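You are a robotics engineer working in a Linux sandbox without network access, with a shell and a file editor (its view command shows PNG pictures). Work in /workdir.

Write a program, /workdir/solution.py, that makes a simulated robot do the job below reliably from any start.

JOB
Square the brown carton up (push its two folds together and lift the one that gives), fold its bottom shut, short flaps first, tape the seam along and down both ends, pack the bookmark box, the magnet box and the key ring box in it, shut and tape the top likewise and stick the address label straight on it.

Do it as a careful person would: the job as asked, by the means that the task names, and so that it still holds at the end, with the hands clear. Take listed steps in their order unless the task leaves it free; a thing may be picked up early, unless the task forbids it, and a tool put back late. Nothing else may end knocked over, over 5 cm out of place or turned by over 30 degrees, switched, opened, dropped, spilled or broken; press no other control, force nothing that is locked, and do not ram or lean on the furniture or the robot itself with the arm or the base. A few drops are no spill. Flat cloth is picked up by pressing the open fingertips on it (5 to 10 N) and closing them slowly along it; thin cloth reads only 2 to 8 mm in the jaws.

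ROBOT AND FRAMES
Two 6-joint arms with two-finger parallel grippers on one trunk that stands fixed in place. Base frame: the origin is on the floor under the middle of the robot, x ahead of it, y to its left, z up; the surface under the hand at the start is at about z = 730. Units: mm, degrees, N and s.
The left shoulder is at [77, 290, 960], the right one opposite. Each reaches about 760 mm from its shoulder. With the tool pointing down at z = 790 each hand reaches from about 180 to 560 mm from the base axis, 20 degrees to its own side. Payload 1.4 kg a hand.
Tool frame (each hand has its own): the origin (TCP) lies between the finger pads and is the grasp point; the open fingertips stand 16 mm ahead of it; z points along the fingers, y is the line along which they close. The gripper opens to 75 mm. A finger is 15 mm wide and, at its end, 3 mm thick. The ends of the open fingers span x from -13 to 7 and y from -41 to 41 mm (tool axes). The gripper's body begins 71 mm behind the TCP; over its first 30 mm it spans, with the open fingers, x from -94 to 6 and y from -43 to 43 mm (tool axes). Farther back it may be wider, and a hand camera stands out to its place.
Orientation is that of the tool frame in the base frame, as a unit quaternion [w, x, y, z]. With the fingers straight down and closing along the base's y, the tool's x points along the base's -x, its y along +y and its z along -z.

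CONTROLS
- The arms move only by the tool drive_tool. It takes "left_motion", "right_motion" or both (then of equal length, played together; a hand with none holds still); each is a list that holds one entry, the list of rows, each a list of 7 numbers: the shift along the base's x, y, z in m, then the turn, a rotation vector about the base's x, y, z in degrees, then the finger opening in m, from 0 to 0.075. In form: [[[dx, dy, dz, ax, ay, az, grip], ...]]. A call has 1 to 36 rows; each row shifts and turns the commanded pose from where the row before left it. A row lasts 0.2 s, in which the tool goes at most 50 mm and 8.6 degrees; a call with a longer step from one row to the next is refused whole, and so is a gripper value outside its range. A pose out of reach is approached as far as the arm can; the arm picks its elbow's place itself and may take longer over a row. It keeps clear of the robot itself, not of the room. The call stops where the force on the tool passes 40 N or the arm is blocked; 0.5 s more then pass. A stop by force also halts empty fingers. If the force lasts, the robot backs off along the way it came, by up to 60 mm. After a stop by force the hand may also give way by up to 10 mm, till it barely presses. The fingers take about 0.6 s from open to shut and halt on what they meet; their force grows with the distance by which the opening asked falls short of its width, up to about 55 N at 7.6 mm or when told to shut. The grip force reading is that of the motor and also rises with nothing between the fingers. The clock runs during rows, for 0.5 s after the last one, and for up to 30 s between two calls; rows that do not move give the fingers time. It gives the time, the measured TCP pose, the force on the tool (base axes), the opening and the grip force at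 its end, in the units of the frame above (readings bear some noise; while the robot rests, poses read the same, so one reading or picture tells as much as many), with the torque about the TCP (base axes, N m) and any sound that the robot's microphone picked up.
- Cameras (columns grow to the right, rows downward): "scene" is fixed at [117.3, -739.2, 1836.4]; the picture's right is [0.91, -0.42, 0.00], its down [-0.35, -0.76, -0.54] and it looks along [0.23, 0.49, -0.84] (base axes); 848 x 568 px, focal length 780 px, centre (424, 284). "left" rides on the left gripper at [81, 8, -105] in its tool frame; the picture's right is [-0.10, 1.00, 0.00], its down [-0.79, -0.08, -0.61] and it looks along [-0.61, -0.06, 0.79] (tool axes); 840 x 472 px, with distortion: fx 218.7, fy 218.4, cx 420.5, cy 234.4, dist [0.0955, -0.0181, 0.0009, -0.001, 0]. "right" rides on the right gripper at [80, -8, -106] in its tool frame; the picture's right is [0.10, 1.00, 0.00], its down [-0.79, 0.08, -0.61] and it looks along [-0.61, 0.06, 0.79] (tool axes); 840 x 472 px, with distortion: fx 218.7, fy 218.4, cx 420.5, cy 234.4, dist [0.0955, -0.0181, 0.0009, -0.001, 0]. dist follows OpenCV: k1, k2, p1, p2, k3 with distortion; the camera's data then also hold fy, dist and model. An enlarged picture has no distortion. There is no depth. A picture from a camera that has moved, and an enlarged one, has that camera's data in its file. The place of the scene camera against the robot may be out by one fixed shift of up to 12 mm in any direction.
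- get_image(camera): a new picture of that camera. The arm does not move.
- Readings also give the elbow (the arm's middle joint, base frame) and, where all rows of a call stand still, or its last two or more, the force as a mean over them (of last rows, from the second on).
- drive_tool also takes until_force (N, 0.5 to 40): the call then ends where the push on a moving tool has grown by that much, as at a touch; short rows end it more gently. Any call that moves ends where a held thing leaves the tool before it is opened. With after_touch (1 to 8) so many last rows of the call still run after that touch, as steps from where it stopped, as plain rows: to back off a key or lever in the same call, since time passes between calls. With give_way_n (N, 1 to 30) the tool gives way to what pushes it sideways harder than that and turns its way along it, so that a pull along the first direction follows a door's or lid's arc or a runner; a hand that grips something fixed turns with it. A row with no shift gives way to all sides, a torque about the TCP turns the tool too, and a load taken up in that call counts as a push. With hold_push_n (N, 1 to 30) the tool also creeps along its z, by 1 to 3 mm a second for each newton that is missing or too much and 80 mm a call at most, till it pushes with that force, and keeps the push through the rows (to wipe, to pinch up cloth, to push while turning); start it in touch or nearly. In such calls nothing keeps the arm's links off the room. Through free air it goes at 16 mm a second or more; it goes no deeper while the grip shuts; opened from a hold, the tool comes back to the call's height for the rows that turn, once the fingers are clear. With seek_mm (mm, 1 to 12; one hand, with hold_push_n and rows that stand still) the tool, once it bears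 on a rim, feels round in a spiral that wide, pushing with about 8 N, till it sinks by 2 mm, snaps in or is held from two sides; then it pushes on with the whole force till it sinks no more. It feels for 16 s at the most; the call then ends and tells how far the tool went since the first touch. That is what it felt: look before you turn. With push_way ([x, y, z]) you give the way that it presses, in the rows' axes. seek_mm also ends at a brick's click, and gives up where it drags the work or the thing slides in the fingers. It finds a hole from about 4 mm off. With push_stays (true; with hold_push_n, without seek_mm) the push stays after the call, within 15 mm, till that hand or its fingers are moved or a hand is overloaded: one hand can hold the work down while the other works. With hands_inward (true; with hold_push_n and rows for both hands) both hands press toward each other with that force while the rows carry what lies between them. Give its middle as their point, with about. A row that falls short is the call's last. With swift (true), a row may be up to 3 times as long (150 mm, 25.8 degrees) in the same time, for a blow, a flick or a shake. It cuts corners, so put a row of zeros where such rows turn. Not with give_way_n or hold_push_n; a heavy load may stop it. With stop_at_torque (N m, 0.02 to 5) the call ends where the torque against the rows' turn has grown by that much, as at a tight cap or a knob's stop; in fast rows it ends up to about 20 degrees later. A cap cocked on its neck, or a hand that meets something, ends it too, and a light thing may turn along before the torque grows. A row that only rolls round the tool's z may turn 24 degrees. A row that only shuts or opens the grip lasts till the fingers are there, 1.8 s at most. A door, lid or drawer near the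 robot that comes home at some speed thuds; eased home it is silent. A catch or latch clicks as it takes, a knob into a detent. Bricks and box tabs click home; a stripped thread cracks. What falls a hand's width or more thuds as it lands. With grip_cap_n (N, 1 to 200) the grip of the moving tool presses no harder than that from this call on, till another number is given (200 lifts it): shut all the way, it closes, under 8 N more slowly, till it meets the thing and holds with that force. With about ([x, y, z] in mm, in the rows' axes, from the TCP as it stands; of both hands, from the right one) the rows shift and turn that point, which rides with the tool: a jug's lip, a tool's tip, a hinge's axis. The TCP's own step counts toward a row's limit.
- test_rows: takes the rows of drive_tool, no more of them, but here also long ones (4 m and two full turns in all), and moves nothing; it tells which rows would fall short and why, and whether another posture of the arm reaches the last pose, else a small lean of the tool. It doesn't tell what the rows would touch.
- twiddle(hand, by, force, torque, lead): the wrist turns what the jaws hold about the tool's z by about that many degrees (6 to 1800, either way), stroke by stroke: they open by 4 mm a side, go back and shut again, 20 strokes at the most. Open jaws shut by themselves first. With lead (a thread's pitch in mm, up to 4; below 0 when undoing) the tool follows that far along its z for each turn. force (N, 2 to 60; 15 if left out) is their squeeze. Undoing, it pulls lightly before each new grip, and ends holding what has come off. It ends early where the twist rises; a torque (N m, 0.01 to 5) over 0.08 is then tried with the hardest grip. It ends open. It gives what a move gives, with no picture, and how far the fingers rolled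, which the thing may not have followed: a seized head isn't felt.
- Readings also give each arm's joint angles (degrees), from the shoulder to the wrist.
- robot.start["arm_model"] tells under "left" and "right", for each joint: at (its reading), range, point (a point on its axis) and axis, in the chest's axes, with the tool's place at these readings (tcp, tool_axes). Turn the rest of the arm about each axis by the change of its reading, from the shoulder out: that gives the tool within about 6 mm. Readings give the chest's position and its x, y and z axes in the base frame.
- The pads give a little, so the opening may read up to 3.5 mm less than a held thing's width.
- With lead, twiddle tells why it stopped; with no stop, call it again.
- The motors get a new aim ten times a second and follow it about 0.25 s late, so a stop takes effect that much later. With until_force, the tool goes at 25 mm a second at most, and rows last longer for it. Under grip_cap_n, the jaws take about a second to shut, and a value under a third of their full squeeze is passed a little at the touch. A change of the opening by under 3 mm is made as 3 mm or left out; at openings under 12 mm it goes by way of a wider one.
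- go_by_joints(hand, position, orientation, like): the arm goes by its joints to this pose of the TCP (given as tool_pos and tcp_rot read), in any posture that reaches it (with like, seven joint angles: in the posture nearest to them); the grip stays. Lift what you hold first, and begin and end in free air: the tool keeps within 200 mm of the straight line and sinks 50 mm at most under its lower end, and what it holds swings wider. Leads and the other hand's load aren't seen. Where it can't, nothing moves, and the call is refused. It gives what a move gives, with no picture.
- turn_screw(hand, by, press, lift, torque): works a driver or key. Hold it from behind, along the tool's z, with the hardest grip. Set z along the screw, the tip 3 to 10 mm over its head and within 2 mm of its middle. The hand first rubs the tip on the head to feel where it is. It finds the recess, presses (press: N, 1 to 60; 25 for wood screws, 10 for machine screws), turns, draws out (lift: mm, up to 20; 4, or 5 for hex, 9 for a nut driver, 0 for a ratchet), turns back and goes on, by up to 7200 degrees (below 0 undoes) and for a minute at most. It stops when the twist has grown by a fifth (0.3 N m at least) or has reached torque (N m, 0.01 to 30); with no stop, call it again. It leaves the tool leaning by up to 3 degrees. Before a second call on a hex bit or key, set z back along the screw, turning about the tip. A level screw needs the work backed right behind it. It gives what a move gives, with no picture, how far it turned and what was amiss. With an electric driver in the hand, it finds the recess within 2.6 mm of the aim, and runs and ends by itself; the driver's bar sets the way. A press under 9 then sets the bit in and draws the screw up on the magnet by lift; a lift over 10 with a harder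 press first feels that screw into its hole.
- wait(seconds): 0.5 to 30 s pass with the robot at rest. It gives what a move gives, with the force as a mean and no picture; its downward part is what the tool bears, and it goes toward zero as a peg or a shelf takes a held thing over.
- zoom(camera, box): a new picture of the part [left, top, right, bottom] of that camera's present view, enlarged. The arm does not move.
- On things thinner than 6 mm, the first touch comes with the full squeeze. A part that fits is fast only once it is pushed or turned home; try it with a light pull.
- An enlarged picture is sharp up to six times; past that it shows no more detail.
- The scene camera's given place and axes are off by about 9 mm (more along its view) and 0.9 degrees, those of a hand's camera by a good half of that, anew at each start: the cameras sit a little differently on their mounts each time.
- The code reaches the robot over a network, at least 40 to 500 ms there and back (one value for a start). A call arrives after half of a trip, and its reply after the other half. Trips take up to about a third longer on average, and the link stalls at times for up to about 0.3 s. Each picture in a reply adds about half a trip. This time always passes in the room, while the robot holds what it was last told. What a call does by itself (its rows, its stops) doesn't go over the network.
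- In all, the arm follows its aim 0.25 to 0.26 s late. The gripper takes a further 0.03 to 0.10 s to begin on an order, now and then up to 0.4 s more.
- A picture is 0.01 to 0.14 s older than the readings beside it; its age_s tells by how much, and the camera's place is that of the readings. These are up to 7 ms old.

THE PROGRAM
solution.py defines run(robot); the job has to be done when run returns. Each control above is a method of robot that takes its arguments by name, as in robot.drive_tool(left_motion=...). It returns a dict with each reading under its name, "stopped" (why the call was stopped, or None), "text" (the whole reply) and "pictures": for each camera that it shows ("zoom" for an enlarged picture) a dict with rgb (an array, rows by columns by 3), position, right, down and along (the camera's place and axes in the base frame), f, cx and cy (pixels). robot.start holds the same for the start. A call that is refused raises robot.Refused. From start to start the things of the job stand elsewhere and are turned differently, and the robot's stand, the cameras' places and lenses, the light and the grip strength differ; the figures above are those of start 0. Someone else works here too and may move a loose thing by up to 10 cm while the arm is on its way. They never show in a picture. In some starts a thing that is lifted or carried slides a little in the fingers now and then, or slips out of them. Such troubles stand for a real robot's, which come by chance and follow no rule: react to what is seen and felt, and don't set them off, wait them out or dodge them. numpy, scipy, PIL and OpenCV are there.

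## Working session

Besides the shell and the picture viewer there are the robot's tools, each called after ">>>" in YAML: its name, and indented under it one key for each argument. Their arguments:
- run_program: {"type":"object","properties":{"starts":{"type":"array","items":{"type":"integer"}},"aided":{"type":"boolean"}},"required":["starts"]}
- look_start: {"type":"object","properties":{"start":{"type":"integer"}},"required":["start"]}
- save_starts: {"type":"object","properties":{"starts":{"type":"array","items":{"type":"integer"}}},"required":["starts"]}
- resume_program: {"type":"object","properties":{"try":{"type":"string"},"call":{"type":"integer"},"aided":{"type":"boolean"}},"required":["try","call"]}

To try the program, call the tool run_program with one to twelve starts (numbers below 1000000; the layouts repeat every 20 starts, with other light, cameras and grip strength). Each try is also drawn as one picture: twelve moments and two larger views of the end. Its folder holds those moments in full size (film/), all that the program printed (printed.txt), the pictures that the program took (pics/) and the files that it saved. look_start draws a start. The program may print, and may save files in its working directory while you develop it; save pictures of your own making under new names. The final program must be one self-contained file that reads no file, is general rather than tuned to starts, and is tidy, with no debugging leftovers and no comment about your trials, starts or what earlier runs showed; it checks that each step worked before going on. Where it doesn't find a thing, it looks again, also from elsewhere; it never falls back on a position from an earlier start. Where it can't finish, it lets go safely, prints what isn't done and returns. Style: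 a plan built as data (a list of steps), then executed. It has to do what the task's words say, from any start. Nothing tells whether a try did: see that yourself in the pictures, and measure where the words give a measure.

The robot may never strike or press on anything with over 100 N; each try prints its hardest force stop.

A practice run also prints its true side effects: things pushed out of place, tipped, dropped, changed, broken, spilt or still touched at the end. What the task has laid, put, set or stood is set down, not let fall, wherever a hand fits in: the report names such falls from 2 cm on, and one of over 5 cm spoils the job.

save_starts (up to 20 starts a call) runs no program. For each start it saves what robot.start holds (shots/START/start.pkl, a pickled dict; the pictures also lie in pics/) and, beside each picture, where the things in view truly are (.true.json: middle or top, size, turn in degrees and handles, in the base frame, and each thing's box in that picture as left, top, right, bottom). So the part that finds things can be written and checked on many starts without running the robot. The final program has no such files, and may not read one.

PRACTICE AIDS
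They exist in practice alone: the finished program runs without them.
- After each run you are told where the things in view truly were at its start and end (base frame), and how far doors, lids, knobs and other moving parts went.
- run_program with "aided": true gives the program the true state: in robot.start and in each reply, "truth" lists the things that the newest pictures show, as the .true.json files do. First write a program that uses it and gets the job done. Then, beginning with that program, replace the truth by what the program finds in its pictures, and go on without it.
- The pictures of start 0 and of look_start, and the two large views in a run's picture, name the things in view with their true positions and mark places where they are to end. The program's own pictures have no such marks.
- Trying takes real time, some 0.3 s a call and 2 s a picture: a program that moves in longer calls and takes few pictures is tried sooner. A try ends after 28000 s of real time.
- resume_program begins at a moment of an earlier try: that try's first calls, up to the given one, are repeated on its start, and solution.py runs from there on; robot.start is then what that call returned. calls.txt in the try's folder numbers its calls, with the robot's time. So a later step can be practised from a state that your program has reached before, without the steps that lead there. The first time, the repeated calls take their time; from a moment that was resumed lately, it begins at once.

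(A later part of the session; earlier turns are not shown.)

>>> run_program:
  starts: [4,5,18]
  aided: true

```text
start 4: the program ran to its end; ended at 369 s after 194 calls; force stops 0; side effects: none; picture: runs/095_start4/film.png
truly, at the start (base frame, mm): brown carton middle [379.0, -208.0, 732.0], turned -102.0 degrees; bookmark box middle [258.0, 106.0, 742.0], turned -116.0 degrees; brown carton inside top [336.0, -199.0, 813.0], turned -102.0 degrees; magnet box middle [443.0, 44.0, 746.0], turned 67.0 degrees; key ring box middle [224.0, -41.0, 744.0], turned 67.0 degrees; address label middle [553.0, 64.0, 805.0], turned -77.0 degrees; brown carton left bottom flap middle [300.0, -161.0, 738.0], turned to 0.0 degrees (shut 90.0, open 0.0); brown carton left wall middle [386.0, -179.0, 738.0], turned to 2.0 degrees (shut 90.0, open 0.0); brown carton front bottom flap middle [290.0, -189.0, 732.0], turned to 0.0 degrees (shut 90.0, open 0.0); chipboard gift tag middle [240.0, 540.0, 761.0], turned -7.0 degrees; kitchen scale tare button middle [265.0, 624.0, 779.0], slid to -0.0 (shut 0.0, open 2.0); brown carton back bottom flap middle [256.0, -345.0, 741.0], turned to 0.0 degrees (shut 90.0, open 0.0); brown carton back wall middle [345.0, -365.0, 741.0], turned to 178.0 degrees (shut 90.0, open 0.0); brown carton left top flap middle [471.0, -197.0, 738.0], turned to 0.0 degrees (shut 90.0, open 0.0); brown carton front top flap middle [468.0, -228.0, 732.0], turned to 0.0 degrees (shut 90.0, open 0.0); brown carton right bottom flap middle [254.0, -376.0, 735.0], turned to -0.0 degrees (shut 90.0, open 0.0)
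truly, at the end (base frame, mm): brown carton middle [388.0, -131.0, 732.0], turned -100.0 degrees; bookmark box middle [283.0, 170.0, 742.0], turned 180.0 degrees; brown carton inside top [344.0, -124.0, 813.0], turned -100.0 degrees; magnet box middle [449.0, 168.0, 746.0], turned -150.0 degrees; key ring box middle [241.0, 265.0, 774.0], turned 0.0 degrees; address label middle [553.0, 64.0, 805.0], turned -77.0 degrees; chipboard gift tag middle [240.0, 540.0, 761.0], turned -7.0 degrees; brown carton back bottom flap middle [278.0, -235.0, 841.0], turned to 0.0 degrees (shut 90.0, open 0.0); brown carton right bottom flap middle [273.0, -286.0, 785.0], turned to -0.0 degrees (shut 90.0, open 0.0); teal tape gun middle [347.0, -659.0, 759.0], turned 35.0 degrees; brown carton right wall middle [360.0, -300.0, 785.0], turned to 41.2 degrees (shut 90.0, open 0.0); brown carton back wall middle [368.0, -250.0, 841.0], turned to 138.8 degrees (shut 90.0, open 0.0); brown carton right top flap middle [446.0, -315.0, 785.0], turned to -0.0 degrees (shut 90.0, open 0.0); brown carton back top flap middle [458.0, -265.0, 841.0], turned to 0.0 degrees (shut 90.0, open 0.0)
truly, parts that move: brown carton left bottom flap turns from 90 (shut) to 0 (open) degrees: 0 at the start, 0 to 0 on the way, -0 at the end; brown carton left wall turns from 90 (shut) to 0 (open) degrees: 2 at the start, 2 to 93.4 on the way, 41.2 at the end; brown carton front bottom flap turns from 90 (shut) to 0 (open) degrees: 0 at the start, 0 to 0.2 on the way, 0.1 at the end; kitchen scale tare button slides from 0 (shut) to 2 (open) mm: -0 at the start, -0 to -0 on the way, -0 at the end; brown carton back bottom flap turns from 90 (shut) to 0 (open) degrees: 0 at the start, 0 to 0 on the way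, 0 at the end; brown carton back wall turns from 90 (shut) to 0 (open) degrees: 178 at the start, 86.6 to 178 on the way, 138.8 at the end; brown carton left top flap turns from 90 (shut) to 0 (open) degrees: 0 at the start, 0 to 0 on the way, -0 at the end; brown carton front top flap turns from 90 (shut) to 0 (open) degrees: 0 at the start, 0 to 0 on the way, 0 at the end

start 5: the program ran to its end; ended at 390 s after 203 calls; force stops 0; side effects: none; picture: runs/095_start5/film.png
truly, at the start (base frame, mm): brown carton middle [334.0, -268.0, 732.0], turned -97.0 degrees; bookmark box middle [234.0, -16.0, 742.0], turned 101.0 degrees; brown carton inside top [290.0, -263.0, 813.0], turned -97.0 degrees; magnet box middle [324.0, -22.0, 746.0], turned 102.0 degrees; key ring box middle [281.0, 121.0, 744.0], turned 172.0 degrees; address label middle [431.0, 93.0, 805.0], turned -87.0 degrees; brown carton left wall middle [338.0, -239.0, 738.0], turned to 2.0 degrees (shut 90.0, open 0.0); brown carton front bottom flap middle [243.0, -257.0, 732.0], turned to 0.0 degrees (shut 90.0, open 0.0); brown carton left bottom flap middle [251.0, -227.0, 738.0], turned to 0.0 degrees (shut 90.0, open 0.0); brown carton back wall middle [313.0, -427.0, 741.0], turned to 178.0 degrees (shut 90.0, open 0.0); brown carton left top flap middle [425.0, -250.0, 738.0], turned to 0.0 degrees (shut 90.0, open 0.0); brown carton back bottom flap middle [223.0, -415.0, 741.0], turned to 0.0 degrees (shut 90.0, open 0.0); brown carton front top flap middle [425.0, -280.0, 732.0], turned to 0.0 degrees (shut 90.0, open 0.0); brown carton right wall middle [309.0, -457.0, 735.0], turned to 2.0 degrees (shut 90.0, open 0.0); brown carton back top flap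 middle [404.0, -439.0, 741.0], turned to 0.0 degrees (shut 90.0, open 0.0); brown carton right bottom flap middle [223.0, -446.0, 735.0], turned to -0.0 degrees (shut 90.0, open 0.0)
truly, at the end (base frame, mm): brown carton middle [333.0, -366.0, 732.0], turned -94.0 degrees; bookmark box middle [270.0, 264.0, 772.0], turned -180.0 degrees; magnet box middle [241.0, 348.0, 776.0], turned -180.0 degrees; key ring box middle [281.0, 121.0, 744.0], turned 172.0 degrees; address label middle [431.0, 93.0, 805.0], turned -87.0 degrees; brown carton back bottom flap middle [241.0, -381.0, 894.0], turned to 0.0 degrees (shut 90.0, open 0.0); brown carton back wall middle [332.0, -387.0, 894.0], turned to 97.5 degrees (shut 90.0, open 0.0); brown carton right bottom flap middle [238.0, -482.0, 813.0], turned to -0.0 degrees (shut 90.0, open 0.0); brown carton right wall middle [325.0, -488.0, 813.0], turned to 82.5 degrees (shut 90.0, open 0.0); chipboard gift tag middle [240.0, 540.0, 761.0], turned -7.0 degrees; brown carton back top flap middle [423.0, -393.0, 894.0], turned to 0.0 degrees (shut 90.0, open 0.0); kitchen scale tare button middle [265.0, 624.0, 779.0], slid to -0.0 (shut 0.0, open 2.0); brown carton right top flap middle [412.0, -494.0, 813.0], turned to -0.0 degrees (shut 90.0, open 0.0); brown carton left bottom flap middle [253.0, -259.0, 813.0], turned to 0.0 degrees (shut 90.0, open 0.0); kitchen scale middle [210.0, 710.0, 769.0], turned 0.0 degrees; brown carton front bottom flap middle [242.0, -360.0, 732.0], turned to 0.1 degrees (shut 90.0, open 0.0)
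truly, parts that move: brown carton left wall turns from 90 (shut) to 0 (open) degrees: 2 at the start, 2 to 135 on the way, 82.5 at the end; brown carton front bottom flap turns from 90 (shut) to 0 (open) degrees: 0 at the start, 0 to 0.2 on the way, 0.1 at the end; brown carton left bottom flap turns from 90 (shut) to 0 (open) degrees: 0 at the start, 0 to 0 on the way, 0 at the end; brown carton back wall turns from 90 (shut) to 0 (open) degrees: 178 at the start, 45 to 178 on the way, 97.5 at the end; brown carton left top flap turns from 90 (shut) to 0 (open) degrees: 0 at the start, 0 to 0 on the way, 0 at the end; brown carton back bottom flap turns from 90 (shut) to 0 (open) degrees: 0 at the start, 0 to 0 on the way, 0 at the end; brown carton front top flap turns from 90 (shut) to 0 (open) degrees: 0 at the start, 0 to 0 on the way, 0 at the end; brown carton right wall turns from 90 (shut) to 0 (open) degrees: 2 at the start, 2 to 135 on the way, 82.5 at the end

start 18: the program ran to its end; ended at 410 s after 225 calls; force stops 0; side effects: none; picture: runs/095_start18/film.png
truly, at the start (base frame, mm): brown carton middle [329.0, -267.0, 732.0], turned -84.0 degrees; bookmark box middle [264.0, 142.0, 742.0], turned -30.0 degrees; brown carton inside top [285.0, -271.0, 813.0], turned -84.0 degrees; magnet box middle [403.0, -23.0, 746.0], turned 31.0 degrees; key ring box middle [253.0, -82.0, 744.0], turned 53.0 degrees; address label middle [554.0, -7.0, 805.0], turned -65.0 degrees; brown carton back wall middle [345.0, -426.0, 741.0], turned to 178.0 degrees (shut 90.0, open 0.0); brown carton back bottom flap middle [254.0, -435.0, 741.0], turned to 0.0 degrees (shut 90.0, open 0.0); brown carton back top flap middle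 [436.0, -417.0, 741.0], turned to 0.0 degrees (shut 90.0, open 0.0); brown carton left wall middle [326.0, -237.0, 738.0], turned to 2.0 degrees (shut 90.0, open 0.0); brown carton front bottom flap middle [238.0, -276.0, 732.0], turned to 0.0 degrees (shut 90.0, open 0.0); brown carton front top flap middle [420.0, -257.0, 732.0], turned to 0.0 degrees (shut 90.0, open 0.0); brown carton left bottom flap middle [239.0, -245.0, 738.0], turned to 0.0 degrees (shut 90.0, open 0.0); brown carton left top flap middle [413.0, -228.0, 738.0], turned to 0.0 degrees (shut 90.0, open 0.0); teal tape gun middle [368.0, -621.0, 759.0], turned 2.0 degrees; leaflet middle [651.0, -356.0, 863.0], turned -93.0 degrees
truly, at the end (base frame, mm): brown carton middle [306.0, -124.0, 861.0], turned -62.0 degrees; bookmark box middle [269.0, 170.0, 742.0], turned 0.0 degrees; brown carton inside top [379.0, -86.0, 906.0], turned -62.0 degrees; magnet box middle [434.0, 171.0, 746.0], turned 0.0 degrees; key ring box middle [227.0, 266.0, 774.0], turned 0.0 degrees; brown carton front bottom flap middle [306.0, -124.0, 953.0], turned to 0.0 degrees (shut 90.0, open 0.0); brown carton left bottom flap middle [331.0, 4.0, 949.0], turned to 0.0 degrees (shut 90.0, open 0.0); brown carton right bottom flap middle [435.0, -194.0, 949.0], turned to -0.0 degrees (shut 90.0, open 0.0); brown carton back bottom flap middle [459.0, -67.0, 953.0], turned to 0.4 degrees (shut 90.0, open 0.0); brown carton left wall middle [331.0, 4.0, 861.0], turned to 82.5 degrees (shut 90.0, open 0.0); brown carton right wall middle [435.0, -194.0, 861.0], turned to 82.5 degrees (shut 90.0, open 0.0); brown carton back wall middle [460.0, -67.0, 861.0], turned to 97.5 degrees (shut 90.0, open 0.0); chipboard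 gift tag middle [240.0, 540.0, 761.0], turned -7.0 degrees; kitchen scale tare button middle [265.0, 624.0, 779.0], slid to -0.0 (shut 0.0, open 2.0); brown carton front top flap middle [307.0, -124.0, 770.0], turned to 1.3 degrees (shut 90.0, open 0.0); brown carton left top flap middle [331.0, 4.0, 774.0], turned to 0.0 degrees (shut 90.0, open 0.0)
truly, parts that move: brown carton back wall turns from 90 (shut) to 0 (open) degrees: 178 at the start, 45 to 178 on the way, 97.5 at the end; brown carton back bottom flap turns from 90 (shut) to 0 (open) degrees: 0 at the start, -7.6 to 0.4 on the way, 0.4 at the end; brown carton back top flap turns from 90 (shut) to 0 (open) degrees: 0 at the start, 0 to 0 on the way, 0 at the end; brown carton left wall turns from 90 (shut) to 0 (open) degrees: 2 at the start, 2 to 135 on the way, 82.5 at the end; brown carton front bottom flap turns from 90 (shut) to 0 (open) degrees: 0 at the start, 0 to 0 on the way, 0 at the end; brown carton front top flap turns from 90 (shut) to 0 (open) degrees: 0 at the start, 0 to 1.3 on the way, 1.3 at the end; brown carton left bottom flap turns from 90 (shut) to 0 (open) degrees: 0 at the start, 0 to 0 on the way, 0 at the end; brown carton left top flap turns from 90 (shut) to 0 (open) degrees: 0 at the start, 0 to 0 on the way, 0 at the end
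```

```bash
cd /workdir/dev; ./S 95; for s in 4 5 18; do ./T 095_start$s 3 | grep -E "squeeze|push_f" | sed 's/ b:0,0,0,0//' | sed -n 6,20p; echo; done
```

```text
095_start18: last step 4 done cpu 60 rej 3
    About to set the boxes aside: the key ring box has moved.
    Trying to stand it bottom up: no free way for the left hand.
095_start4: last step 3 FAILED cpu 43 rej 0
    Trying to square the carton up: the carton has not opened.
    Trying to square the carton up: stopped in row 2 (right hand): the held thing left the tool.
095_start5: last step 4 FAILED cpu 83 rej 15
    Trying to stand it bottom up: the carton can't be found.
    Trying to stand it bottom up: the carton can't be found.
#140 squeeze/m L[398,-100,732] F[0,1,2] g0 R[318,-473,746] F[0,-1,-1] g26 
#142 squeeze/m L[396,-102,732] F[2,8,2] g0 d[-8,-11,8] R[323,-459,753] F[-2,-8,0] g27 d[-3,23,14] c[362,-287,738] w2
#143 squeeze/m L[395,-105,734] F[3,14,1] g0 d[-16,-27,24] R[323,-455,757] F[-3,-14,0] g27 d[-5,41,28] c[363,-287,740] w5
#144 squeeze/m L[395,-104,733] F[3,15,0] g0 d[-16,-27,24] R[324,-453,777] F[-4,-14,1] g27 d[-5,41,27] c[364,-286,750] w12
#145 squeeze/m L[395,-103,733] F[3,13,1] g0 d[-13,-22,19] R[326,-448,799] F[-2,-13,2] g27 d[-5,36,23] c[364,-282,762] w20
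#146 squeeze/m L[396,-102,732] F[1,10,3] g0 d[-10,-16,13] R[330,-437,825] F[-2,-11,4] g26 d[-5,27,15] c[366,-276,774] w30
#147 squeeze/m L[396,-101,731] F[2,7,3] g0 d[-7,-10,6] R[333,-422,849] F[-2,-7,3] g26 d[-4,18,9] c[368,-268,787] w41
#148 push_folds/m L[397,-98,730] F[-1,6,7] g0 d[-4,-1,-2] R[357,-416,847] F[-4,-15,11] g27 d[-17,35,6] c[380,-267,788] w42
#149 push_folds/m L[396,-98,730] F[0,7,8] g0 d[-3,0,-3] R[361,-406,860] F[-4,-14,13] g27 d[-17,35,6] c[382,-261,794] w48
#150 push_folds/m L[396,-98,729] F[-1,6,8] g0 d[-3,2,-4] R[364,-386,875] F[-7,-15,17] g26 d[-17,29,1] c[384,-251,802] w58
#151 push_folds/m L[398,-98,730] F[-2,7,9] g0 d[-2,4,-6] R[368,-354,892] F[-3,-8,16] g26 d[-17,12,-9] c[386,-232,812] w73
#152 push_folds/m L[397,-98,730] F[-1,7,10] g0 d[-2,5,-7] R[371,-327,901] F[1,-4,10] g26 d[-15,2,-11] c[388,-218,816] w84
#153 push_folds/m L[397,-98,730] F[-1,6,10] g0 d[-2,5,-7] R[373,-306,902] F[2,-2,8] g26 d[-14,-1,-11] c[388,-208,817] w92
#154 push_folds/m R[370,-304,898] F[0,-1,23] g25 d[-23,-14,-27] c[388,-206,817] w92
#155 push_folds/m L[399,-88,734] F[1,-1,-2] g0 c[388,-206,814] w91

#145 squeeze/m L[358,-91,733] F[-1,2,2] g0 R[323,-472,746] F[0,-1,-1] g26 c[339,-284,736] w2
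#147 squeeze/m L[356,-93,733] F[1,10,6] g0 d[-11,-12,6] R[325,-457,751] F[-1,-9,-1] g27 d[-5,25,17] c[340,-284,738] w3
#148 squeeze/m L[356,-97,736] F[2,16,5] g0 d[-17,-31,26] R[324,-453,755] F[-1,-17,0] g27 d[-7,44,31] c[340,-284,740] w4
#149 squeeze/m L[356,-97,736] F[3,15,5] g0 d[-17,-31,26] R[325,-450,773] F[-1,-14,1] g27 d[-7,44,32] c[341,-282,749] w11
#150 squeeze/m L[356,-95,734] F[1,16,5] g0 d[-15,-26,20] R[328,-447,797] F[-1,-15,2] g27 d[-9,39,26] c[342,-280,760] w20
#151 squeeze/m L[355,-92,732] F[1,8,3] g0 d[-11,-20,14] R[330,-434,824] F[-1,-12,4] g27 d[-8,29,17] c[343,-272,774] w30
#152 squeeze/m L[356,-92,732] F[2,8,4] g0 d[-9,-11,5] R[334,-420,847] F[0,-10,5] g26 d[-8,20,11] c[344,-264,786] w41
#153 push_folds/m L[357,-88,731] F[-1,9,10] g0 d[-9,-2,-4] R[354,-411,845] F[-2,-16,10] g27 d[-20,36,8] c[358,-262,786] w41
#154 push_folds/m L[358,-88,730] F[-2,8,9] g0 d[-8,0,-6] R[357,-397,860] F[-2,-14,12] g27 d[-21,33,5] c[359,-254,794] w49
#155 push_folds/m L[358,-88,730] F[-4,10,13] g0 d[-8,3,-8] R[358,-379,873] F[-4,-14,16] g26 d[-20,29,3] c[360,-245,802] w57
#156 push_folds/m L[358,-88,730] F[-2,6,9] g0 d[-8,5,-10] R[361,-348,892] F[0,-8,16] g26 d[-20,12,-8] c[361,-227,810] w72
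#157 push_folds/m L[358,-87,729] F[-3,9,13] g0 d[-7,7,-11] R[362,-319,900] F[3,-4,10] g26 d[-19,1,-11] c[362,-212,814] w84
#158 push_folds/m L[358,-87,729] F[-4,9,13] g0 d[-7,7,-11] R[362,-298,902] F[4,-1,8] g26 d[-18,-1,-10] c[362,-201,815] w92
#159 push_folds/m R[360,-299,897] F[1,-1,22] g25 d[-24,-14,-25] c[362,-202,815] w92
#160 push_folds/m L[355,-78,733] F[0,-1,0] g0 c[362,-201,814] w91

#176 squeeze/m L[336,-31,731] F[1,0,1] g0 R[372,-415,745] F[0,1,0] g26 
#178 squeeze/m L[335,-33,731] F[0,9,6] g0 d[5,-10,6] R[367,-398,753] F[1,-9,-1] g26 d[-5,21,14] c[357,-222,738] w2
#179 squeeze/m L[335,-35,733] F[-2,15,3] g0 d[11,-26,22] R[366,-395,757] F[0,-14,-1] g27 d[-11,39,29] c[356,-222,740] w4
#180 squeeze/m L[335,-34,733] F[-2,14,3] g0 d[11,-27,22] R[366,-392,774] F[2,-15,1] g27 d[-10,40,31] c[356,-220,749] w11
#181 squeeze/m L[335,-33,732] F[-1,14,2] g0 d[10,-22,17] R[366,-387,797] F[1,-14,2] g27 d[-8,34,24] c[356,-217,760] w19
#182 squeeze/m L[335,-32,731] F[-3,8,2] g0 d[8,-17,12] R[365,-373,825] F[2,-10,2] g26 d[-6,23,16] c[356,-210,774] w31
#183 squeeze/m L[335,-31,730] F[-1,7,3] g0 d[5,-10,6] R[364,-357,849] F[0,-8,4] g26 d[-3,13,9] c[355,-200,786] w41
#184 push_folds/m L[333,-27,729] F[1,10,12] g0 d[2,-3,-2] R[369,-351,840] F[1,-20,14] g27 d[-8,33,12] c[358,-198,784] w39
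#185 push_folds/m L[333,-26,729] F[0,8,11] g0 d[2,-2,-3] R[369,-340,852] F[-1,-19,15] g27 d[-9,33,12] c[358,-192,790] w45
#186 push_folds/m L[333,-26,729] F[1,9,12] g0 d[1,-1,-4] R[366,-323,866] F[-2,-18,19] g26 d[-7,28,8] c[357,-184,798] w54
#187 push_folds/m L[333,-25,729] F[0,8,12] g0 d[0,1,-5] R[362,-280,892] F[-1,-8,19] g26 d[-3,1,-8] c[354,-159,812] w74
#188 push_folds/m L[333,-25,729] F[-1,8,12] g0 d[0,1,-6] R[360,-252,901] F[2,-3,9] g26 d[-1,-9,-11] c[352,-144,814] w86
#189 push_folds/m L[333,-25,729] F[1,6,11] g0 d[0,1,-6] R[357,-234,902] F[2,-1,9] g26 d[-1,-8,-10] c[351,-135,815] w92
#190 push_folds/m R[358,-235,899] F[2,-1,22] g25 d[0,-24,-26] 
#191 push_folds/m L[333,-16,732] F[1,-1,-2] g0 c[351,-134,814] w92
```

```bash
cd /workdir/dev; for s in 4 5; do ./T 095_start$s 3 | sed 's/ b:0,0,0,0//' | awk '/^#(155|160) push/{p=1} p' | head -19; echo; done; ./T 095_start18 4 | head -20; python3 top.py 095_start4:state03 095_start5:state04 095_start18:state04
```

```text
#155 push_folds/m L[399,-88,734] F[1,-1,-2] g0 c[388,-206,814] w91
#156 push_folds/m L[381,19,898] F[0,-1,0] g0 
#157 push_folds/m R[372,-303,900] F[0,-1,18] g25 d[-22,-13,-25] c[388,-206,814] w92
#158 push_folds/m R[368,-338,896] F[-1,-5,21] g25 d[-23,-9,-23] c[386,-224,812] w78
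#159 push_folds/m R[338,-395,874] F[0,1,0] g26 c[378,-238,782] w38
#160 push_folds/m L[381,20,937] F[-1,0,0] g0 R[336,-397,930] F[0,0,-1] g26 
  see carton p37 m0.97/1296 [375,-236,783] y-10 err[-3,2,0]~2 sh38 fl[0,0,0,0] 
PRINT Trying to square the carton up: the carton has not opened.
#164 free_hands:3076 
#165 back_off/m L[288,-130,1067] F[0,0,0] g75 
  see carton p38 m0.97/1552 [377,-237,783] y-10 err[0,0,0]~2 sh38 fl[0,0,0,0] 
  see carton p40 m0.96/1392 [375,-237,783] y-10 err[-2,1,1]~2 sh39 fl[0,0,0,0] 
#175 push_folds/m L[397,-53,745] F[0,0,1] g0 
#177 push_folds/f L[396,-55,731] F[0,1,1] g0  >>  5: the force on the tool changed by as much as was asked
#178 push_folds/m L[393,-65,731] F[0,0,1] g0 c[376,-242,782] w37
#179 push_folds/m R[345,-416,832] F[0,0,1] g26 
#180 push_folds/m L[391,-66,731] F[1,5,6] g0 d[-3,-4,1] R[362,-381,836] F[-3,-14,12] g27 d[-12,18,-1] c[383,-236,788] w42
#181 push_folds/m L[391,-67,731] F[-2,6,4] g0 d[-3,-1,-1] R[365,-362,855] F[-2,-11,9] g27 d[-12,13,-2] c[385,-225,798] w53
#182 push_folds/m L[391,-65,730] F[0,3,7] g0 d[-2,1,-3] R[368,-342,871] F[2,-7,5] g27 d[-10,7,-3] c[386,-213,806] w64

#155 push_folds/m L[358,-88,730] F[-4,10,13] g0 d[-8,3,-8] R[358,-379,873] F[-4,-14,16] g26 d[-20,29,3] c[360,-245,802] w57
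#156 push_folds/m L[358,-88,730] F[-2,6,9] g0 d[-8,5,-10] R[361,-348,892] F[0,-8,16] g26 d[-20,12,-8] c[361,-227,810] w72
#157 push_folds/m L[358,-87,729] F[-3,9,13] g0 d[-7,7,-11] R[362,-319,900] F[3,-4,10] g26 d[-19,1,-11] c[362,-212,814] w84
#158 push_folds/m L[358,-87,729] F[-4,9,13] g0 d[-7,7,-11] R[362,-298,902] F[4,-1,8] g26 d[-18,-1,-10] c[362,-201,815] w92
#159 push_folds/m R[360,-299,897] F[1,-1,22] g25 d[-24,-14,-25] c[362,-202,815] w92
#160 push_folds/m L[355,-78,733] F[0,-1,0] g0 c[362,-201,814] w91
#161 push_folds/m L[337,31,901] F[0,0,0] g0 
#162 push_folds/m R[363,-267,896] F[2,2,15] g25 d[-24,-15,-25] c[362,-184,812] w104
#163 push_folds/m R[357,-241,883] F[2,2,8] g26 d[-14,-12,-18] c[354,-178,804] w119
#164 push_folds/m R[350,-222,862] F[0,1,4] g26 c[350,-176,792] w133
#165 push_folds/m R[372,-214,855] F[-1,-6,15] g26 d[-23,-1,-15] c[350,-172,790] w135
#166 push_folds/m R[348,-232,862] F[0,1,2] g26 c[347,-187,792] w133
#167 push_folds/m R[344,-264,871] F[0,1,1] g26 c[345,-214,797] w128
#168 push_folds/m R[338,-306,877] F[0,2,2] g26 c[341,-250,800] w124
#169 push_folds/m R[336,-336,875] F[-1,3,2] g26 c[338,-280,800] w125
#170 push_folds/m R[333,-381,879] F[-1,3,2] g26 c[336,-324,801] w123
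#171 push_folds/m L[337,32,937] F[0,0,-1] g0 R[333,-389,932] F[0,1,-1] g26 c[332,-373,814] w85
  see carton p40 m0.88/768 [335,-167,813] y1 err[3,102,-27]~115 sh93 fl[0,0,0,0] 
== 3 done call 175 cpu 9

== 4 stand it bottom up
PRINT Trying to stand it bottom up: no free way for the left hand.
#207 free_hands:3076 
  see carton p44 m0.98/800 [367,-286,812] y8 err[-1,3,-1]~3 sh78 fl[0,0,0,0] 
  see carton p45 m0.94/1360 [366,-290,812] y8 err[-2,1,0]~1 sh81 fl[-2,0,0,0] 
#213 raise_carton/m L[241,-269,917] F[0,3,0] g62 
#216 raise_carton/m L[275,-289,882] F[-1,2,0] g45 c[369,-291,813] w81 b:0,0,0,0
#217 raise_carton/g L[278,-289,886] F[0,-1,2] g32 c[372,-290,812] w79 b:0,0,0,-7
#218 raise_carton/m L[337,-206,984] F[1,-3,1] g6 c[379,-228,862] w89 b:0,0,0,-8
#219 raise_carton/m L[444,-38,964] F[1,0,0] g3 c[385,-92,867] w86 b:0,0,0,-2
#220 raise_carton/m L[446,-43,952] F[0,-1,11] g3 d[-3,1,-7] c[383,-95,861] w82 b:0,0,0,0
#221 raise_carton/g L[446,-42,948] F[0,0,1] g40 
#222 raise_carton/m L[448,-41,997] F[-1,1,-2] g40 
  see carton p46 m0.99/2176 [381,-96,861] y28 err[-2,-1,0]~0 sh83 fl[0,-1,-1,-1] 
== 4 done call 225 cpu 6
```

View /workdir/w/a.png

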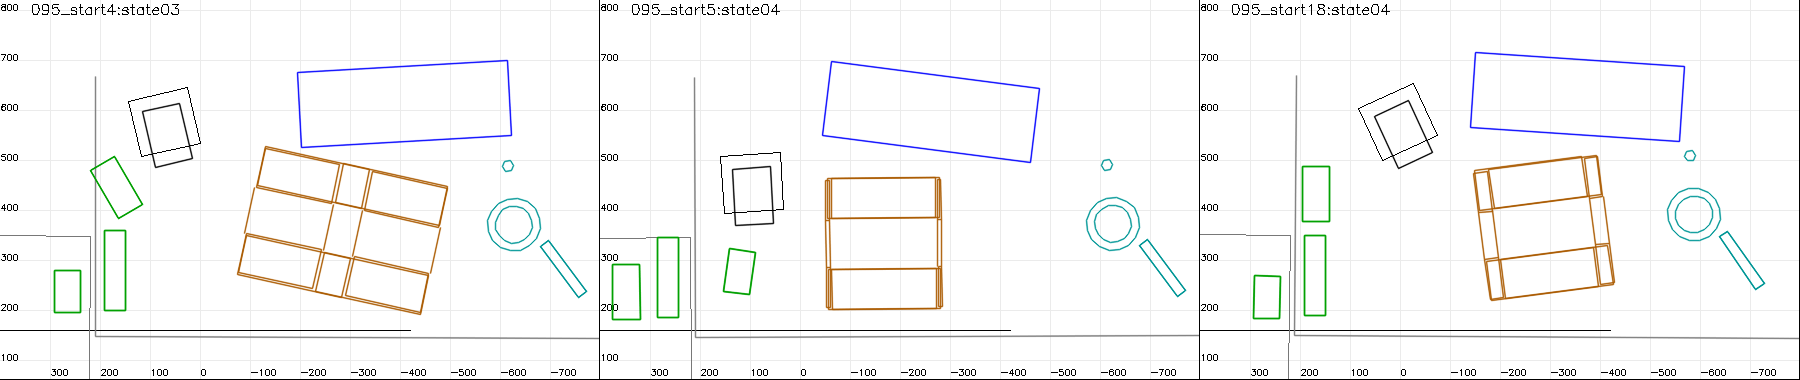

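```bash
cd /workdir/dev; python3 - <<'EOF'
f='/workdir/fin/h_open.py'; s=open(f).read()
def cut(a,b,new=''):
    global s
    i=s.index(a); j=s.index(b,i); s=s[:i]+new+s[j:]
cut('def fold_push','def opening_ease','''def fold_push(carton, tilt, shear, shift=(0, 0, 0)):
    """The lower fingertip in the crease of the right fold. The upper one catches the fold if it slips."""
    turn = rz(carton.yaw)
    return tip_at(carton.left_fold() + turn @ (swung(shear) + (0, -FLAT_WIDTH, 3.5) + shift),
                  turn @ rx(40) @ leaning(0, tilt), 26.0, TIP - (0, 13, 0))


def push_moments(carton, tilt):
    fold = partial(fold_push, carton, tilt)
    return [{RIGHT: aim} for aim in (fold(0, (0, -14, 2)), fold(14).pushing(rz(carton.yaw) @ (0, 20, 0)), fold(0, (0, -25, 75)),
                                     fold(OVER_SHEAR), fold(OPEN_SHEAR, (0, -30, 60)))]


''')
cut('def squeeze','def square_up','''def fold_pressure(job, shear):
    """The push across the carton that keeps it opening: the flatter it is, the more it takes."""
    return rz(job.carton.yaw)[:, 1] * job.fold_force * np.interp(shear, (12, 20, 30, 40, 60, 85), (1, 0.85, 0.65, 0.45, 0.25, 0.12))


def catch_folds(job, stop, fold):
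    """Gets the lying carton between the hands, and gives the right hand's shift from where the fold was seen.

    While the carton is flat, it gives only to a push on the very crease, which may take a few tries to meet.
    """
    rig, shear, across = job.rig, job.carton.shear, rz(job.carton.yaw)[:, 1]
    rig.move({RIGHT: fold(0, (0, -14, 12))})
    rig.settle(RIGHT)
    rise = rig.feel_down(RIGHT, 30).point[2] - TABLE_Z - 1.5
    for _ in range(8):
        rig.move({LEFT: stop, RIGHT: fold(shear, (0, -14, rise))}, speed=5, loose=True)
        rig.settle(RIGHT)
        for stages in (((0, 0.1), (0, 0.3), (2, 0.5)), ((2, 0.7), (3, 1))):
            pushes = [(lift, share * fold_pressure(job, shear)) for lift, share in stages]
            rig.move(*({LEFT: stop.pushing(-push - 3 * UP), RIGHT: fold(shear + lift, (0, 0, rise)).pushing(push)}
                       for lift, push in pushes), speed=3, loose=True)
            slip = sum(SIDE[hand] * (rig[hand].aim.point - rig[hand].here().point) @ across for hand in HANDS)
            if slip > 13:
                break
        else:
            return vec(0, 0, rise)
        if shear > LOOSE_SHEAR and slip < 30:  # the fold lies between the fingers
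            return vec(0, 12, -13)
        rig.move({LEFT: stop, RIGHT: fold(shear, (0, 0, rise))}, speed=3, loose=True)
        rise += -2.5 if slip > 30 else 4
    raise Trouble("the carton's folds are not caught between the hands")


def push_folds(job):
    """Pushes the two folds together, lifting the right one, and bends the carton past square."""
    rig = job.rig
    stop_tilt, tilt = (best_tilt(job, partial(moments, job.carton))[0] for moments in (stop_moments, push_moments))
    job.approach(CARTON, {LEFT: fold_stop(job.carton, stop_tilt).up(70),
                          RIGHT: fold_push(job.carton, tilt, 0, (0, -25, 75))}, ["shear"])
    carton = job.carton = job.carton.sheared(2) if job.carton.shear < 9 else job.carton
    fold, across = partial(fold_push, carton, tilt), rz(carton.yaw)[:, 1]
    rig.move({LEFT: fold_stop(carton, stop_tilt).up(15)})
    rig.settle(LEFT)
    stop = rig.feel_down(LEFT, 30).moved(-11 * across).up(0.5)
    rig.move({LEFT: rig[LEFT].aim.up(4)}, {LEFT: stop.up(3)}, {LEFT: stop}, speed=4)
    shift = catch_folds(job, stop, fold)
    way = [{LEFT: stop.moved(20 * across).up(8), RIGHT: fold(carton.shear, (0, -25, 0))}, {LEFT: stop, RIGHT: fold(carton.shear + 3, shift)}]
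    for shear in np.linspace(carton.shear + 10, 88, 8):
        push = fold_pressure(job, shear)
        way.append({LEFT: stop.pushing(-push - 3 * UP), RIGHT: fold(shear, shift).pushing(push)})
        rig.move(way[-1], speed=6, loose=True)
        if norm(rig[RIGHT].here().point - rig[RIGHT].aim.point) > 25:
            rig.move(*({LEFT: stop, RIGHT: step[RIGHT].moved(shift * 0)} for step in way[:0:-1]), way[0], speed=12, loose=True)
            job.fold_force += 2
            raise Trouble("the carton's folds do not give")
    rig.move({LEFT: stop, RIGHT: fold(88, shift).pushing(push - 11 * UP)}, speed=5, loose=True)
    rig.move({LEFT: stop.moved(20 * across).up(5)}, speed=4)
    rig.move(*({LEFT: stop.moved(out * across).up(up)} for out, up in ((35, 15), (35, 100), (130, 170))))
    tight = min(10, job.space(carton.sheared(88), CARTON, overhang=90) - 4)
    for shear, press in ((100, 10), (111, 7), (121, 4), (OVER_SHEAR, 2), (116, 2), (100, 4), (85, 4), (OPEN_SHEAR, 2)):
        if shear < 90 or job.space(carton.sheared(shear), CARTON, overhang=90) > tight:
            rig.move({RIGHT: fold(shear, shift).pushing(across - press * UP)}, speed=8, loose=True)
    rig.move({RIGHT: fold(OPEN_SHEAR - 10, (0, -10, 0))}, {RIGHT: fold(OPEN_SHEAR - 10, (0, -25, 10))}, speed=8, loose=True)
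    rig.move({RIGHT: fold(OPEN_SHEAR, (0, -30, 60)), LEFT: rig[LEFT].aim.up(40)}, loose=True)
    job.carton = carton.sheared(OPEN_SHEAR)


''')
s=s.replace("step[RIGHT].moved(shift * 0)","step[RIGHT].pushing(2 * across)")
s=s.replace("if margin > (3 if job.carton.shear < LOOSE_SHEAR else -2):","if margin > (3 if job.carton.shear < LOOSE_SHEAR else -2):")
open(f,'w').write(s)
from ed import sub
s=open('dry3.py').read(); i=s.index('def _squeeze'); j=s.index('_choose=mod')
s=s[:i]+"mod.catch_folds=lambda job,stop,fold: vec(0,0,0)\n"+s[j:]; open('dry3.py','w').write(s)
EOF
./bld stop=4 tries=2; cat ../fin/e_find.py
```

```text
# ---------------------------------------------------------------- finding things in views

Fit = namedtuple("Fit", "thing match seen")
Fit.__doc__ = "A fitted thing, the share of its visible edges that the views bear out, and their length (mm)."


def edge_samples(thing, spacing=None):
    """For points along the thing's sharp edges: which edge each lies on, and how far along it."""
    edges = np.array(thing.edges())
    counts = np.maximum(1, np.round(np.linalg.norm(edges[:, 1] - edges[:, 0], axis=1) / (spacing or thing.spacing)))
    counts = counts.astype(int) * thing.sharp()
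    return np.repeat(np.arange(len(edges)), counts), np.concatenate([(np.arange(n) + 0.5) / max(n, 1) for n in counts])


def edge_points(thing, samples):
    edges = np.array(thing.edges())[samples[0]] @ thing.rotation.T + thing.centre
    return edges[:, 0] + (edges[:, 1] - edges[:, 0]) * samples[1][:, None], unit(edges[:, 1] - edges[:, 0])


def hidden(eye, points, blocks):
    """Which points lie behind one of the blocks."""
    if not blocks:
        return np.zeros(len(points), bool)
    solids = stacked(blocks)
    start = (eye - solids.centre)[:, None] @ solids.rotation
    way = unit(points - eye) @ solids.rotation + 1e-9
    half = np.maximum(solids.half - 1.5, 0.1)[:, None]
    a, b = (-half - start) / way, (half - start) / way
    entry, leave = np.minimum(a, b).max(-1), np.maximum(a, b).min(-1)
    return ((entry < leave) & (entry > 0) & (entry < np.linalg.norm(points - eye, axis=1) - 2.5)).any(0)


def in_picture(view, points, tangents):
    """Pixels of edge points, the edges' normals there, and pixels per mm along them."""
    pixels = view.pixels(points)
    along = view.pixels(points + tangents) - pixels + 1e-9
    return pixels, unit(along)[:, ::-1] * (1, -1), np.linalg.norm(along, axis=1)


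def rough_fits(thing, views, others, spans, keep=4):
    """Tries all poses and shapes within the spans, coarsely. Gives the best few that differ."""
    def steps(name, step):
        return step * np.arange(-(spans.get(name, 0) // step), spans.get(name, 0) // step + 1)

    size = np.linalg.norm(np.reshape(thing.edges(), (-1, 3)), axis=1).max()
    shifts = np.array([(x, y, 0) for x in steps("x", 7) for y in steps("y", 7)], "f4")
    names = [name for name in spans if name not in ("x", "y")]
    results = []
    for amounts in itertools.product(*(steps(name, min(6, 600 / size) if name == "yaw" else 6) for name in names)):
        shape = thing
        for name, amount in zip(names, amounts):
            shape = shape.varied(name, amount)
        points, tangents = edge_points(shape, edge_samples(shape, 1.6 * shape.spacing))
        screens, score = shape.screens(), np.zeros(len(shifts))
        for view in views:
            plain = ~hidden(view.centre, points, screens + (others if len(shifts) < 200 else []))
            normals = in_picture(view, points[plain], tangents[plain])[1]
            directions = np.round(np.degrees(np.arctan2(normals[:, 1], normals[:, 0])) / 22.5).astype(int) % 8
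            moved = points[plain].astype("f4") + shifts[:, None]
            pixels = view.pixels(moved)
            shown = view.shows(moved, pixels)
            cell = np.where(shown[..., None], pixels / 2 + 0.5, 0).astype(int)
            score += ((view.edge_maps[directions, cell[..., 1], cell[..., 0]].astype("f4") - 0.4) * shown).sum(1)
        results += [(score[i], replace(shape, centre=shape.centre + shifts[i])) for i in np.argsort(-score)[:12]]
    chosen, samples = [], edge_samples(thing, 4 * thing.spacing)
    for _, shape in sorted(results, key=lambda result: -result[0]):
        points = edge_points(shape, samples)[0]
        if all(np.linalg.norm(points - other, axis=1).max() > 17 for _, other in chosen):
            chosen.append((shape, points))
            if len(chosen) == keep:
                break
    return [shape for shape, _ in chosen]


def edge_offsets(view, pixels, normals, reach):
    """How far along its normal the best edge lies from each pixel, and how strong that is."""
    offsets = np.arange(-reach - 0.5, reach + 0.51, 0.5)
    grid = (pixels[:, None] + offsets[:, None] * normals[:, None]).astype("f4")
    sideways_ = (1.5 * normals[:, None, ::-1] * (1, -1)).astype("f4")
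    slopes = (sum(cv2.remap(image, grid + k * sideways_, None, cv2.INTER_LINEAR) / 3 for k in (-1, 0, 1))
              for image in view.slopes)
    strength = edge_strength(*slopes, normals[:, None, :1], normals[:, None, 1:])
    peaks = (strength[:, 1:-1] >= strength[:, :-2]) & (strength[:, 1:-1] >= strength[:, 2:])
    strength = strength[:, 1:-1] * peaks
    pick = (strength * np.exp(-(offsets[1:-1] / reach) ** 2 / 2)).argmax(1)
    return offsets[1:-1][pick], strength[np.arange(len(pick)), pick]


def refine(thing, views, others, names, reaches=(7, 6, 5, 4, 3, 3, 2.5, 2, 2)):
    """Draws the thing's edges onto those in the views, by varying the named values."""
    match = seen = 0
    for reach in reaches:
        samples = edge_samples(thing)
        points, tangents = edge_points(thing, samples)
        moved = [edge_points(thing.varied(name, 0.1), samples)[0] for name in names]
        screens, rows, found = thing.screens() + others, [], []
        for view in views:
            pixels, normals, scale = in_picture(view, points, tangents)
            use = view.shows(points, pixels) & (scale > 0.15) & ~hidden(view.centre, points, screens)
            if use.any():
                slopes = [((view.pixels(p[use]) - pixels[use]) * normals[use]).sum(1) / 0.1 for p in moved]
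                rows.append(np.reshape(slopes, (len(names), use.sum())).T)
                found.append(edge_offsets(view, pixels[use], normals[use], reach))
        if not rows:
            return Fit(thing, 0, 0)
        rows, (offset, strength) = np.vstack(rows), np.hstack(found)
        change = np.zeros(len(names))
        for _ in range(4):
            weight = strength ** 2 / (1 + ((offset - rows @ change) / (0.4 * reach)) ** 2)
            change = np.linalg.solve(rows.T @ (rows * weight[:, None]) + 0.05 * np.eye(len(names)), rows.T @ (weight * offset))
        for name, amount in zip(names, change):
            thing = thing.varied(name, amount)
        match, seen = float(np.mean(np.minimum(strength / 0.45, 1) ** 2)), len(offset) * thing.spacing
    return Fit(thing, match, seen)


def worth(fit):
    return (fit.match - 0.3) * fit.seen


def locate(thing, views, others, spans, free=()):
    """The best fit of a thing within the spans; the values named in free are only refined."""
    names = list(dict.fromkeys([*spans, *free]))
    fits = [refine(rough, views, others, names) for rough in rough_fits(thing, views, others, spans)]
    return max(fits, key=worth)


def colours_from_above(views, sheet):
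    """Each view's colours on a level sheet, and where it looks down on that steeply enough."""
    points = sheet_points(sheet)
    for view in views:
        colours, valid = view.sample(view.colours(), points)
        valid &= unit(view.centre - points)[..., 2] > 0.5
        valid &= ~hidden(view.centre, points.reshape(-1, 3), ROBOT_BODY).reshape(valid.shape)
        yield view, colours, valid


def table_tints(views):
    """For each camera: how it renders the colour of the table."""
    sheet, tints = from_above(TABLE_Z, 10, 520, 310, 150, -650), {}
    for hand in HANDS:
        colours = np.vstack([c[valid] for view, c, valid in colours_from_above(views, sheet) if view.hand == hand])
        tints[hand] = np.median(colours[colours[:, 0] > np.median(colours[:, 0])], 0)
    return tints


def coloured(hue):
    """A test for one colour, given as its difference from the table's."""
    def likeness(colours):
        return np.clip(2 - 2.5 * np.linalg.norm(colours[..., 1:] - hue, axis=-1) / norm(hue), 0, 1)
    return likeness


def white_on_dark(colours):
    return np.clip(colours[..., 0] + 0.6, -0.7, 0.7) * coloured(vec(-0.14, -0.26))(colours)


def spot(views, tints, z, likeness, shapes, yaws, near=None, step=3):
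    """Where shapes (outline and weight, the later ones on top) best cover a colour, seen from above."""
    sheet = from_above(z, step, left=560)
    total = count = 0
    for view, colours, valid in colours_from_above(views, sheet):
        total, count = total + likeness(colours - tints[view.hand]) * valid, count + valid
    image, points = (total / np.maximum(count, 1)).astype("f4"), sheet_points(sheet)
    allowed = True if near is None else np.linalg.norm(points[..., :2] - near[:2], axis=-1) < 170
    radius = int(max(np.linalg.norm(np.array(outline)[:, 0, :2], axis=1).max() for outline, _ in shapes) / step) + 2

    def answer(yaw):
        kernel = np.zeros((2 * radius + 1,) * 2, "f4")
        for outline, weight in shapes:
            corners = radius - (np.array(outline)[:, 0] @ rz(yaw).T)[:, 1::-1] / step
            cv2.fillPoly(kernel, [np.round(corners * 8).astype("i4")], weight, shift=3)
        cover = cv2.filter2D(image, -1, kernel / kernel[kernel > 0].sum(), borderType=cv2.BORDER_CONSTANT) * allowed
        return float(cover.max()), points.reshape(-1, 3)[cover.argmax()], yaw

    return max(map(answer, yaws), key=lambda result: result[0])


BOXES = {"bookmark box": ((160, 42, 24), vec(-0.34, -0.05)),
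         "magnet box": ((110, 55, 32), vec(-0.06, 0.17)),
         "key ring box": ((85, 52, 28), vec(0.18, -0.37))}
TEAL = vec(-0.8, -0.25)
NEARBY = {"x": 7, "y": 7, "yaw": 6}


def find_box(name, views, tints, others, near=None, floor=TABLE_Z):
    size, hue = BOXES[name]
    shapes = [(rectangle(0, 0, size[0] / 2 + 12, size[1] / 2 + 12, 0), -0.5), (rectangle(0, 0, size[0] / 2, size[1] / 2, 0), 1)]
    cover, place, yaw = spot(views, tints, floor + 0.7 * size[2], coloured(hue), shapes, range(-90, 90, 15), near)
    box = Box(at_height(place, floor + size[2] / 2), rz(yaw), size)
    return locate(box, views, others, {"x": 21, "y": 21, "yaw": 90}) if cover > 0.2 else Fit(box, 0, 0)


def find_gun(views, tints, others, near=None):
    shapes = [(circle(*GUN_HUB[:2], 50, 0), -1), (circle(*GUN_HUB[:2], 36, 0), 1), (rectangle(-88, -17, 64, 13, 0), 1)]
    cover, place, yaw = spot(views, tints, TABLE_Z + 50, coloured(TEAL), shapes, range(-180, 180, 5), near)
    gun = Gun(at_height(place, TABLE_Z + 29), rz(yaw))
    return locate(gun, views, others, {"x": 14, "y": 14, "yaw": 12}) if cover > 0.2 else Fit(gun, 0, 0)


def find_feeder(views, tints, others, near=None):
    shapes = [(rectangle(25, 0, 59, 60, 0), -1.5), (rectangle(0, 0, *LABEL_HALF, 0), 1)]
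    cover, place, yaw = spot(views, tints, TABLE_Z + 75, white_on_dark, shapes, range(-80, 81, 5), near)
    feeder = Feeder(place, rz(yaw))
    return locate(feeder, views, others, NEARBY) if cover > 0.2 else Fit(feeder, 0, 0)


def find_leaflet(views, face):
    """Fits the leaflet's outline, starting from points on its face."""
    middle = np.median(face, 0)
    normal = np.linalg.svd(face - face.mean(0), full_matrices=False)[2][2]
    rotation = rz(wrap(heading(normal), 0, 180))
    foot = middle - rotation @ ry(30)[:, 2] * (middle[2] - TABLE_Z) / cos_sin(30)[0]
    options = [Leaflet(foot + rotation @ (0, shift, 0), rotation) for shift in range(-140, 141, 8)]
    fits = [refine(leaflet, views, ROBOT_BODY, (), (4,)) for leaflet in options]
    return refine(max(fits, key=lambda fit: fit.match).thing, views, ROBOT_BODY, ("x", "y", "z", "yaw"))


def find_table(views, others):
    return locate(Table(vec(200, 270, TABLE_Z), np.eye(3)), views, others, {"x": 160, "y": 140}, ["yaw"])


def likely_shapes(carton):
    """What may have become of the carton when it was left to itself."""
    if not carton.upright:
        return [carton] if carton.under > 45 else [carton.sheared(shear) for shear in (FLAT_SHEAR, 14, 30, 46, 62, 80)]
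    loose = carton.sprung()
    shapes = [carton] + [loose] * (loose.flaps != carton.flaps)
    if carton.under < 45 and carton.flap("far") < 25:
        shapes += [replace(loose, shear=shear).placed(carton.centre, carton.yaw + (carton.shear - shear) / 2)
                   for shear in (52, 64, 76, 88, 102) if abs(shear - carton.shear) > 6]
    return shapes


def find_carton(guesses, views, others):
    """Looks widely round the guesses, whatever the carton's shear and flaps may have become."""
    fits = [locate(shape, views, others, {"x": 112, "y": 112, "yaw": 30}, ["shear"]) for guess in guesses for shape in likely_shapes(guess)]
    carton = max(fits, key=worth).thing
    if carton.upright and not carton.taped:
        for side in HANDS if carton.flap("far") < 25 else ():
            carton = locate(carton.folded(**{side: 36}), views, others, {side: 42}).thing
        for side in ("far", "near"):
            carton = locate(carton, views, others, {side: 24}).thing
        fits.append(locate(carton, views, others, {**NEARBY, "shear": 12}, SIDES))
    return max(fits, key=worth)


def find_flat_carton(views, others):
    carton = Carton(vec(400, -240, 0), ry(-90), FLAT_SHEAR).resting()
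    return locate(carton, views, others, {"x": 170, "y": 190, "yaw": 50})
```

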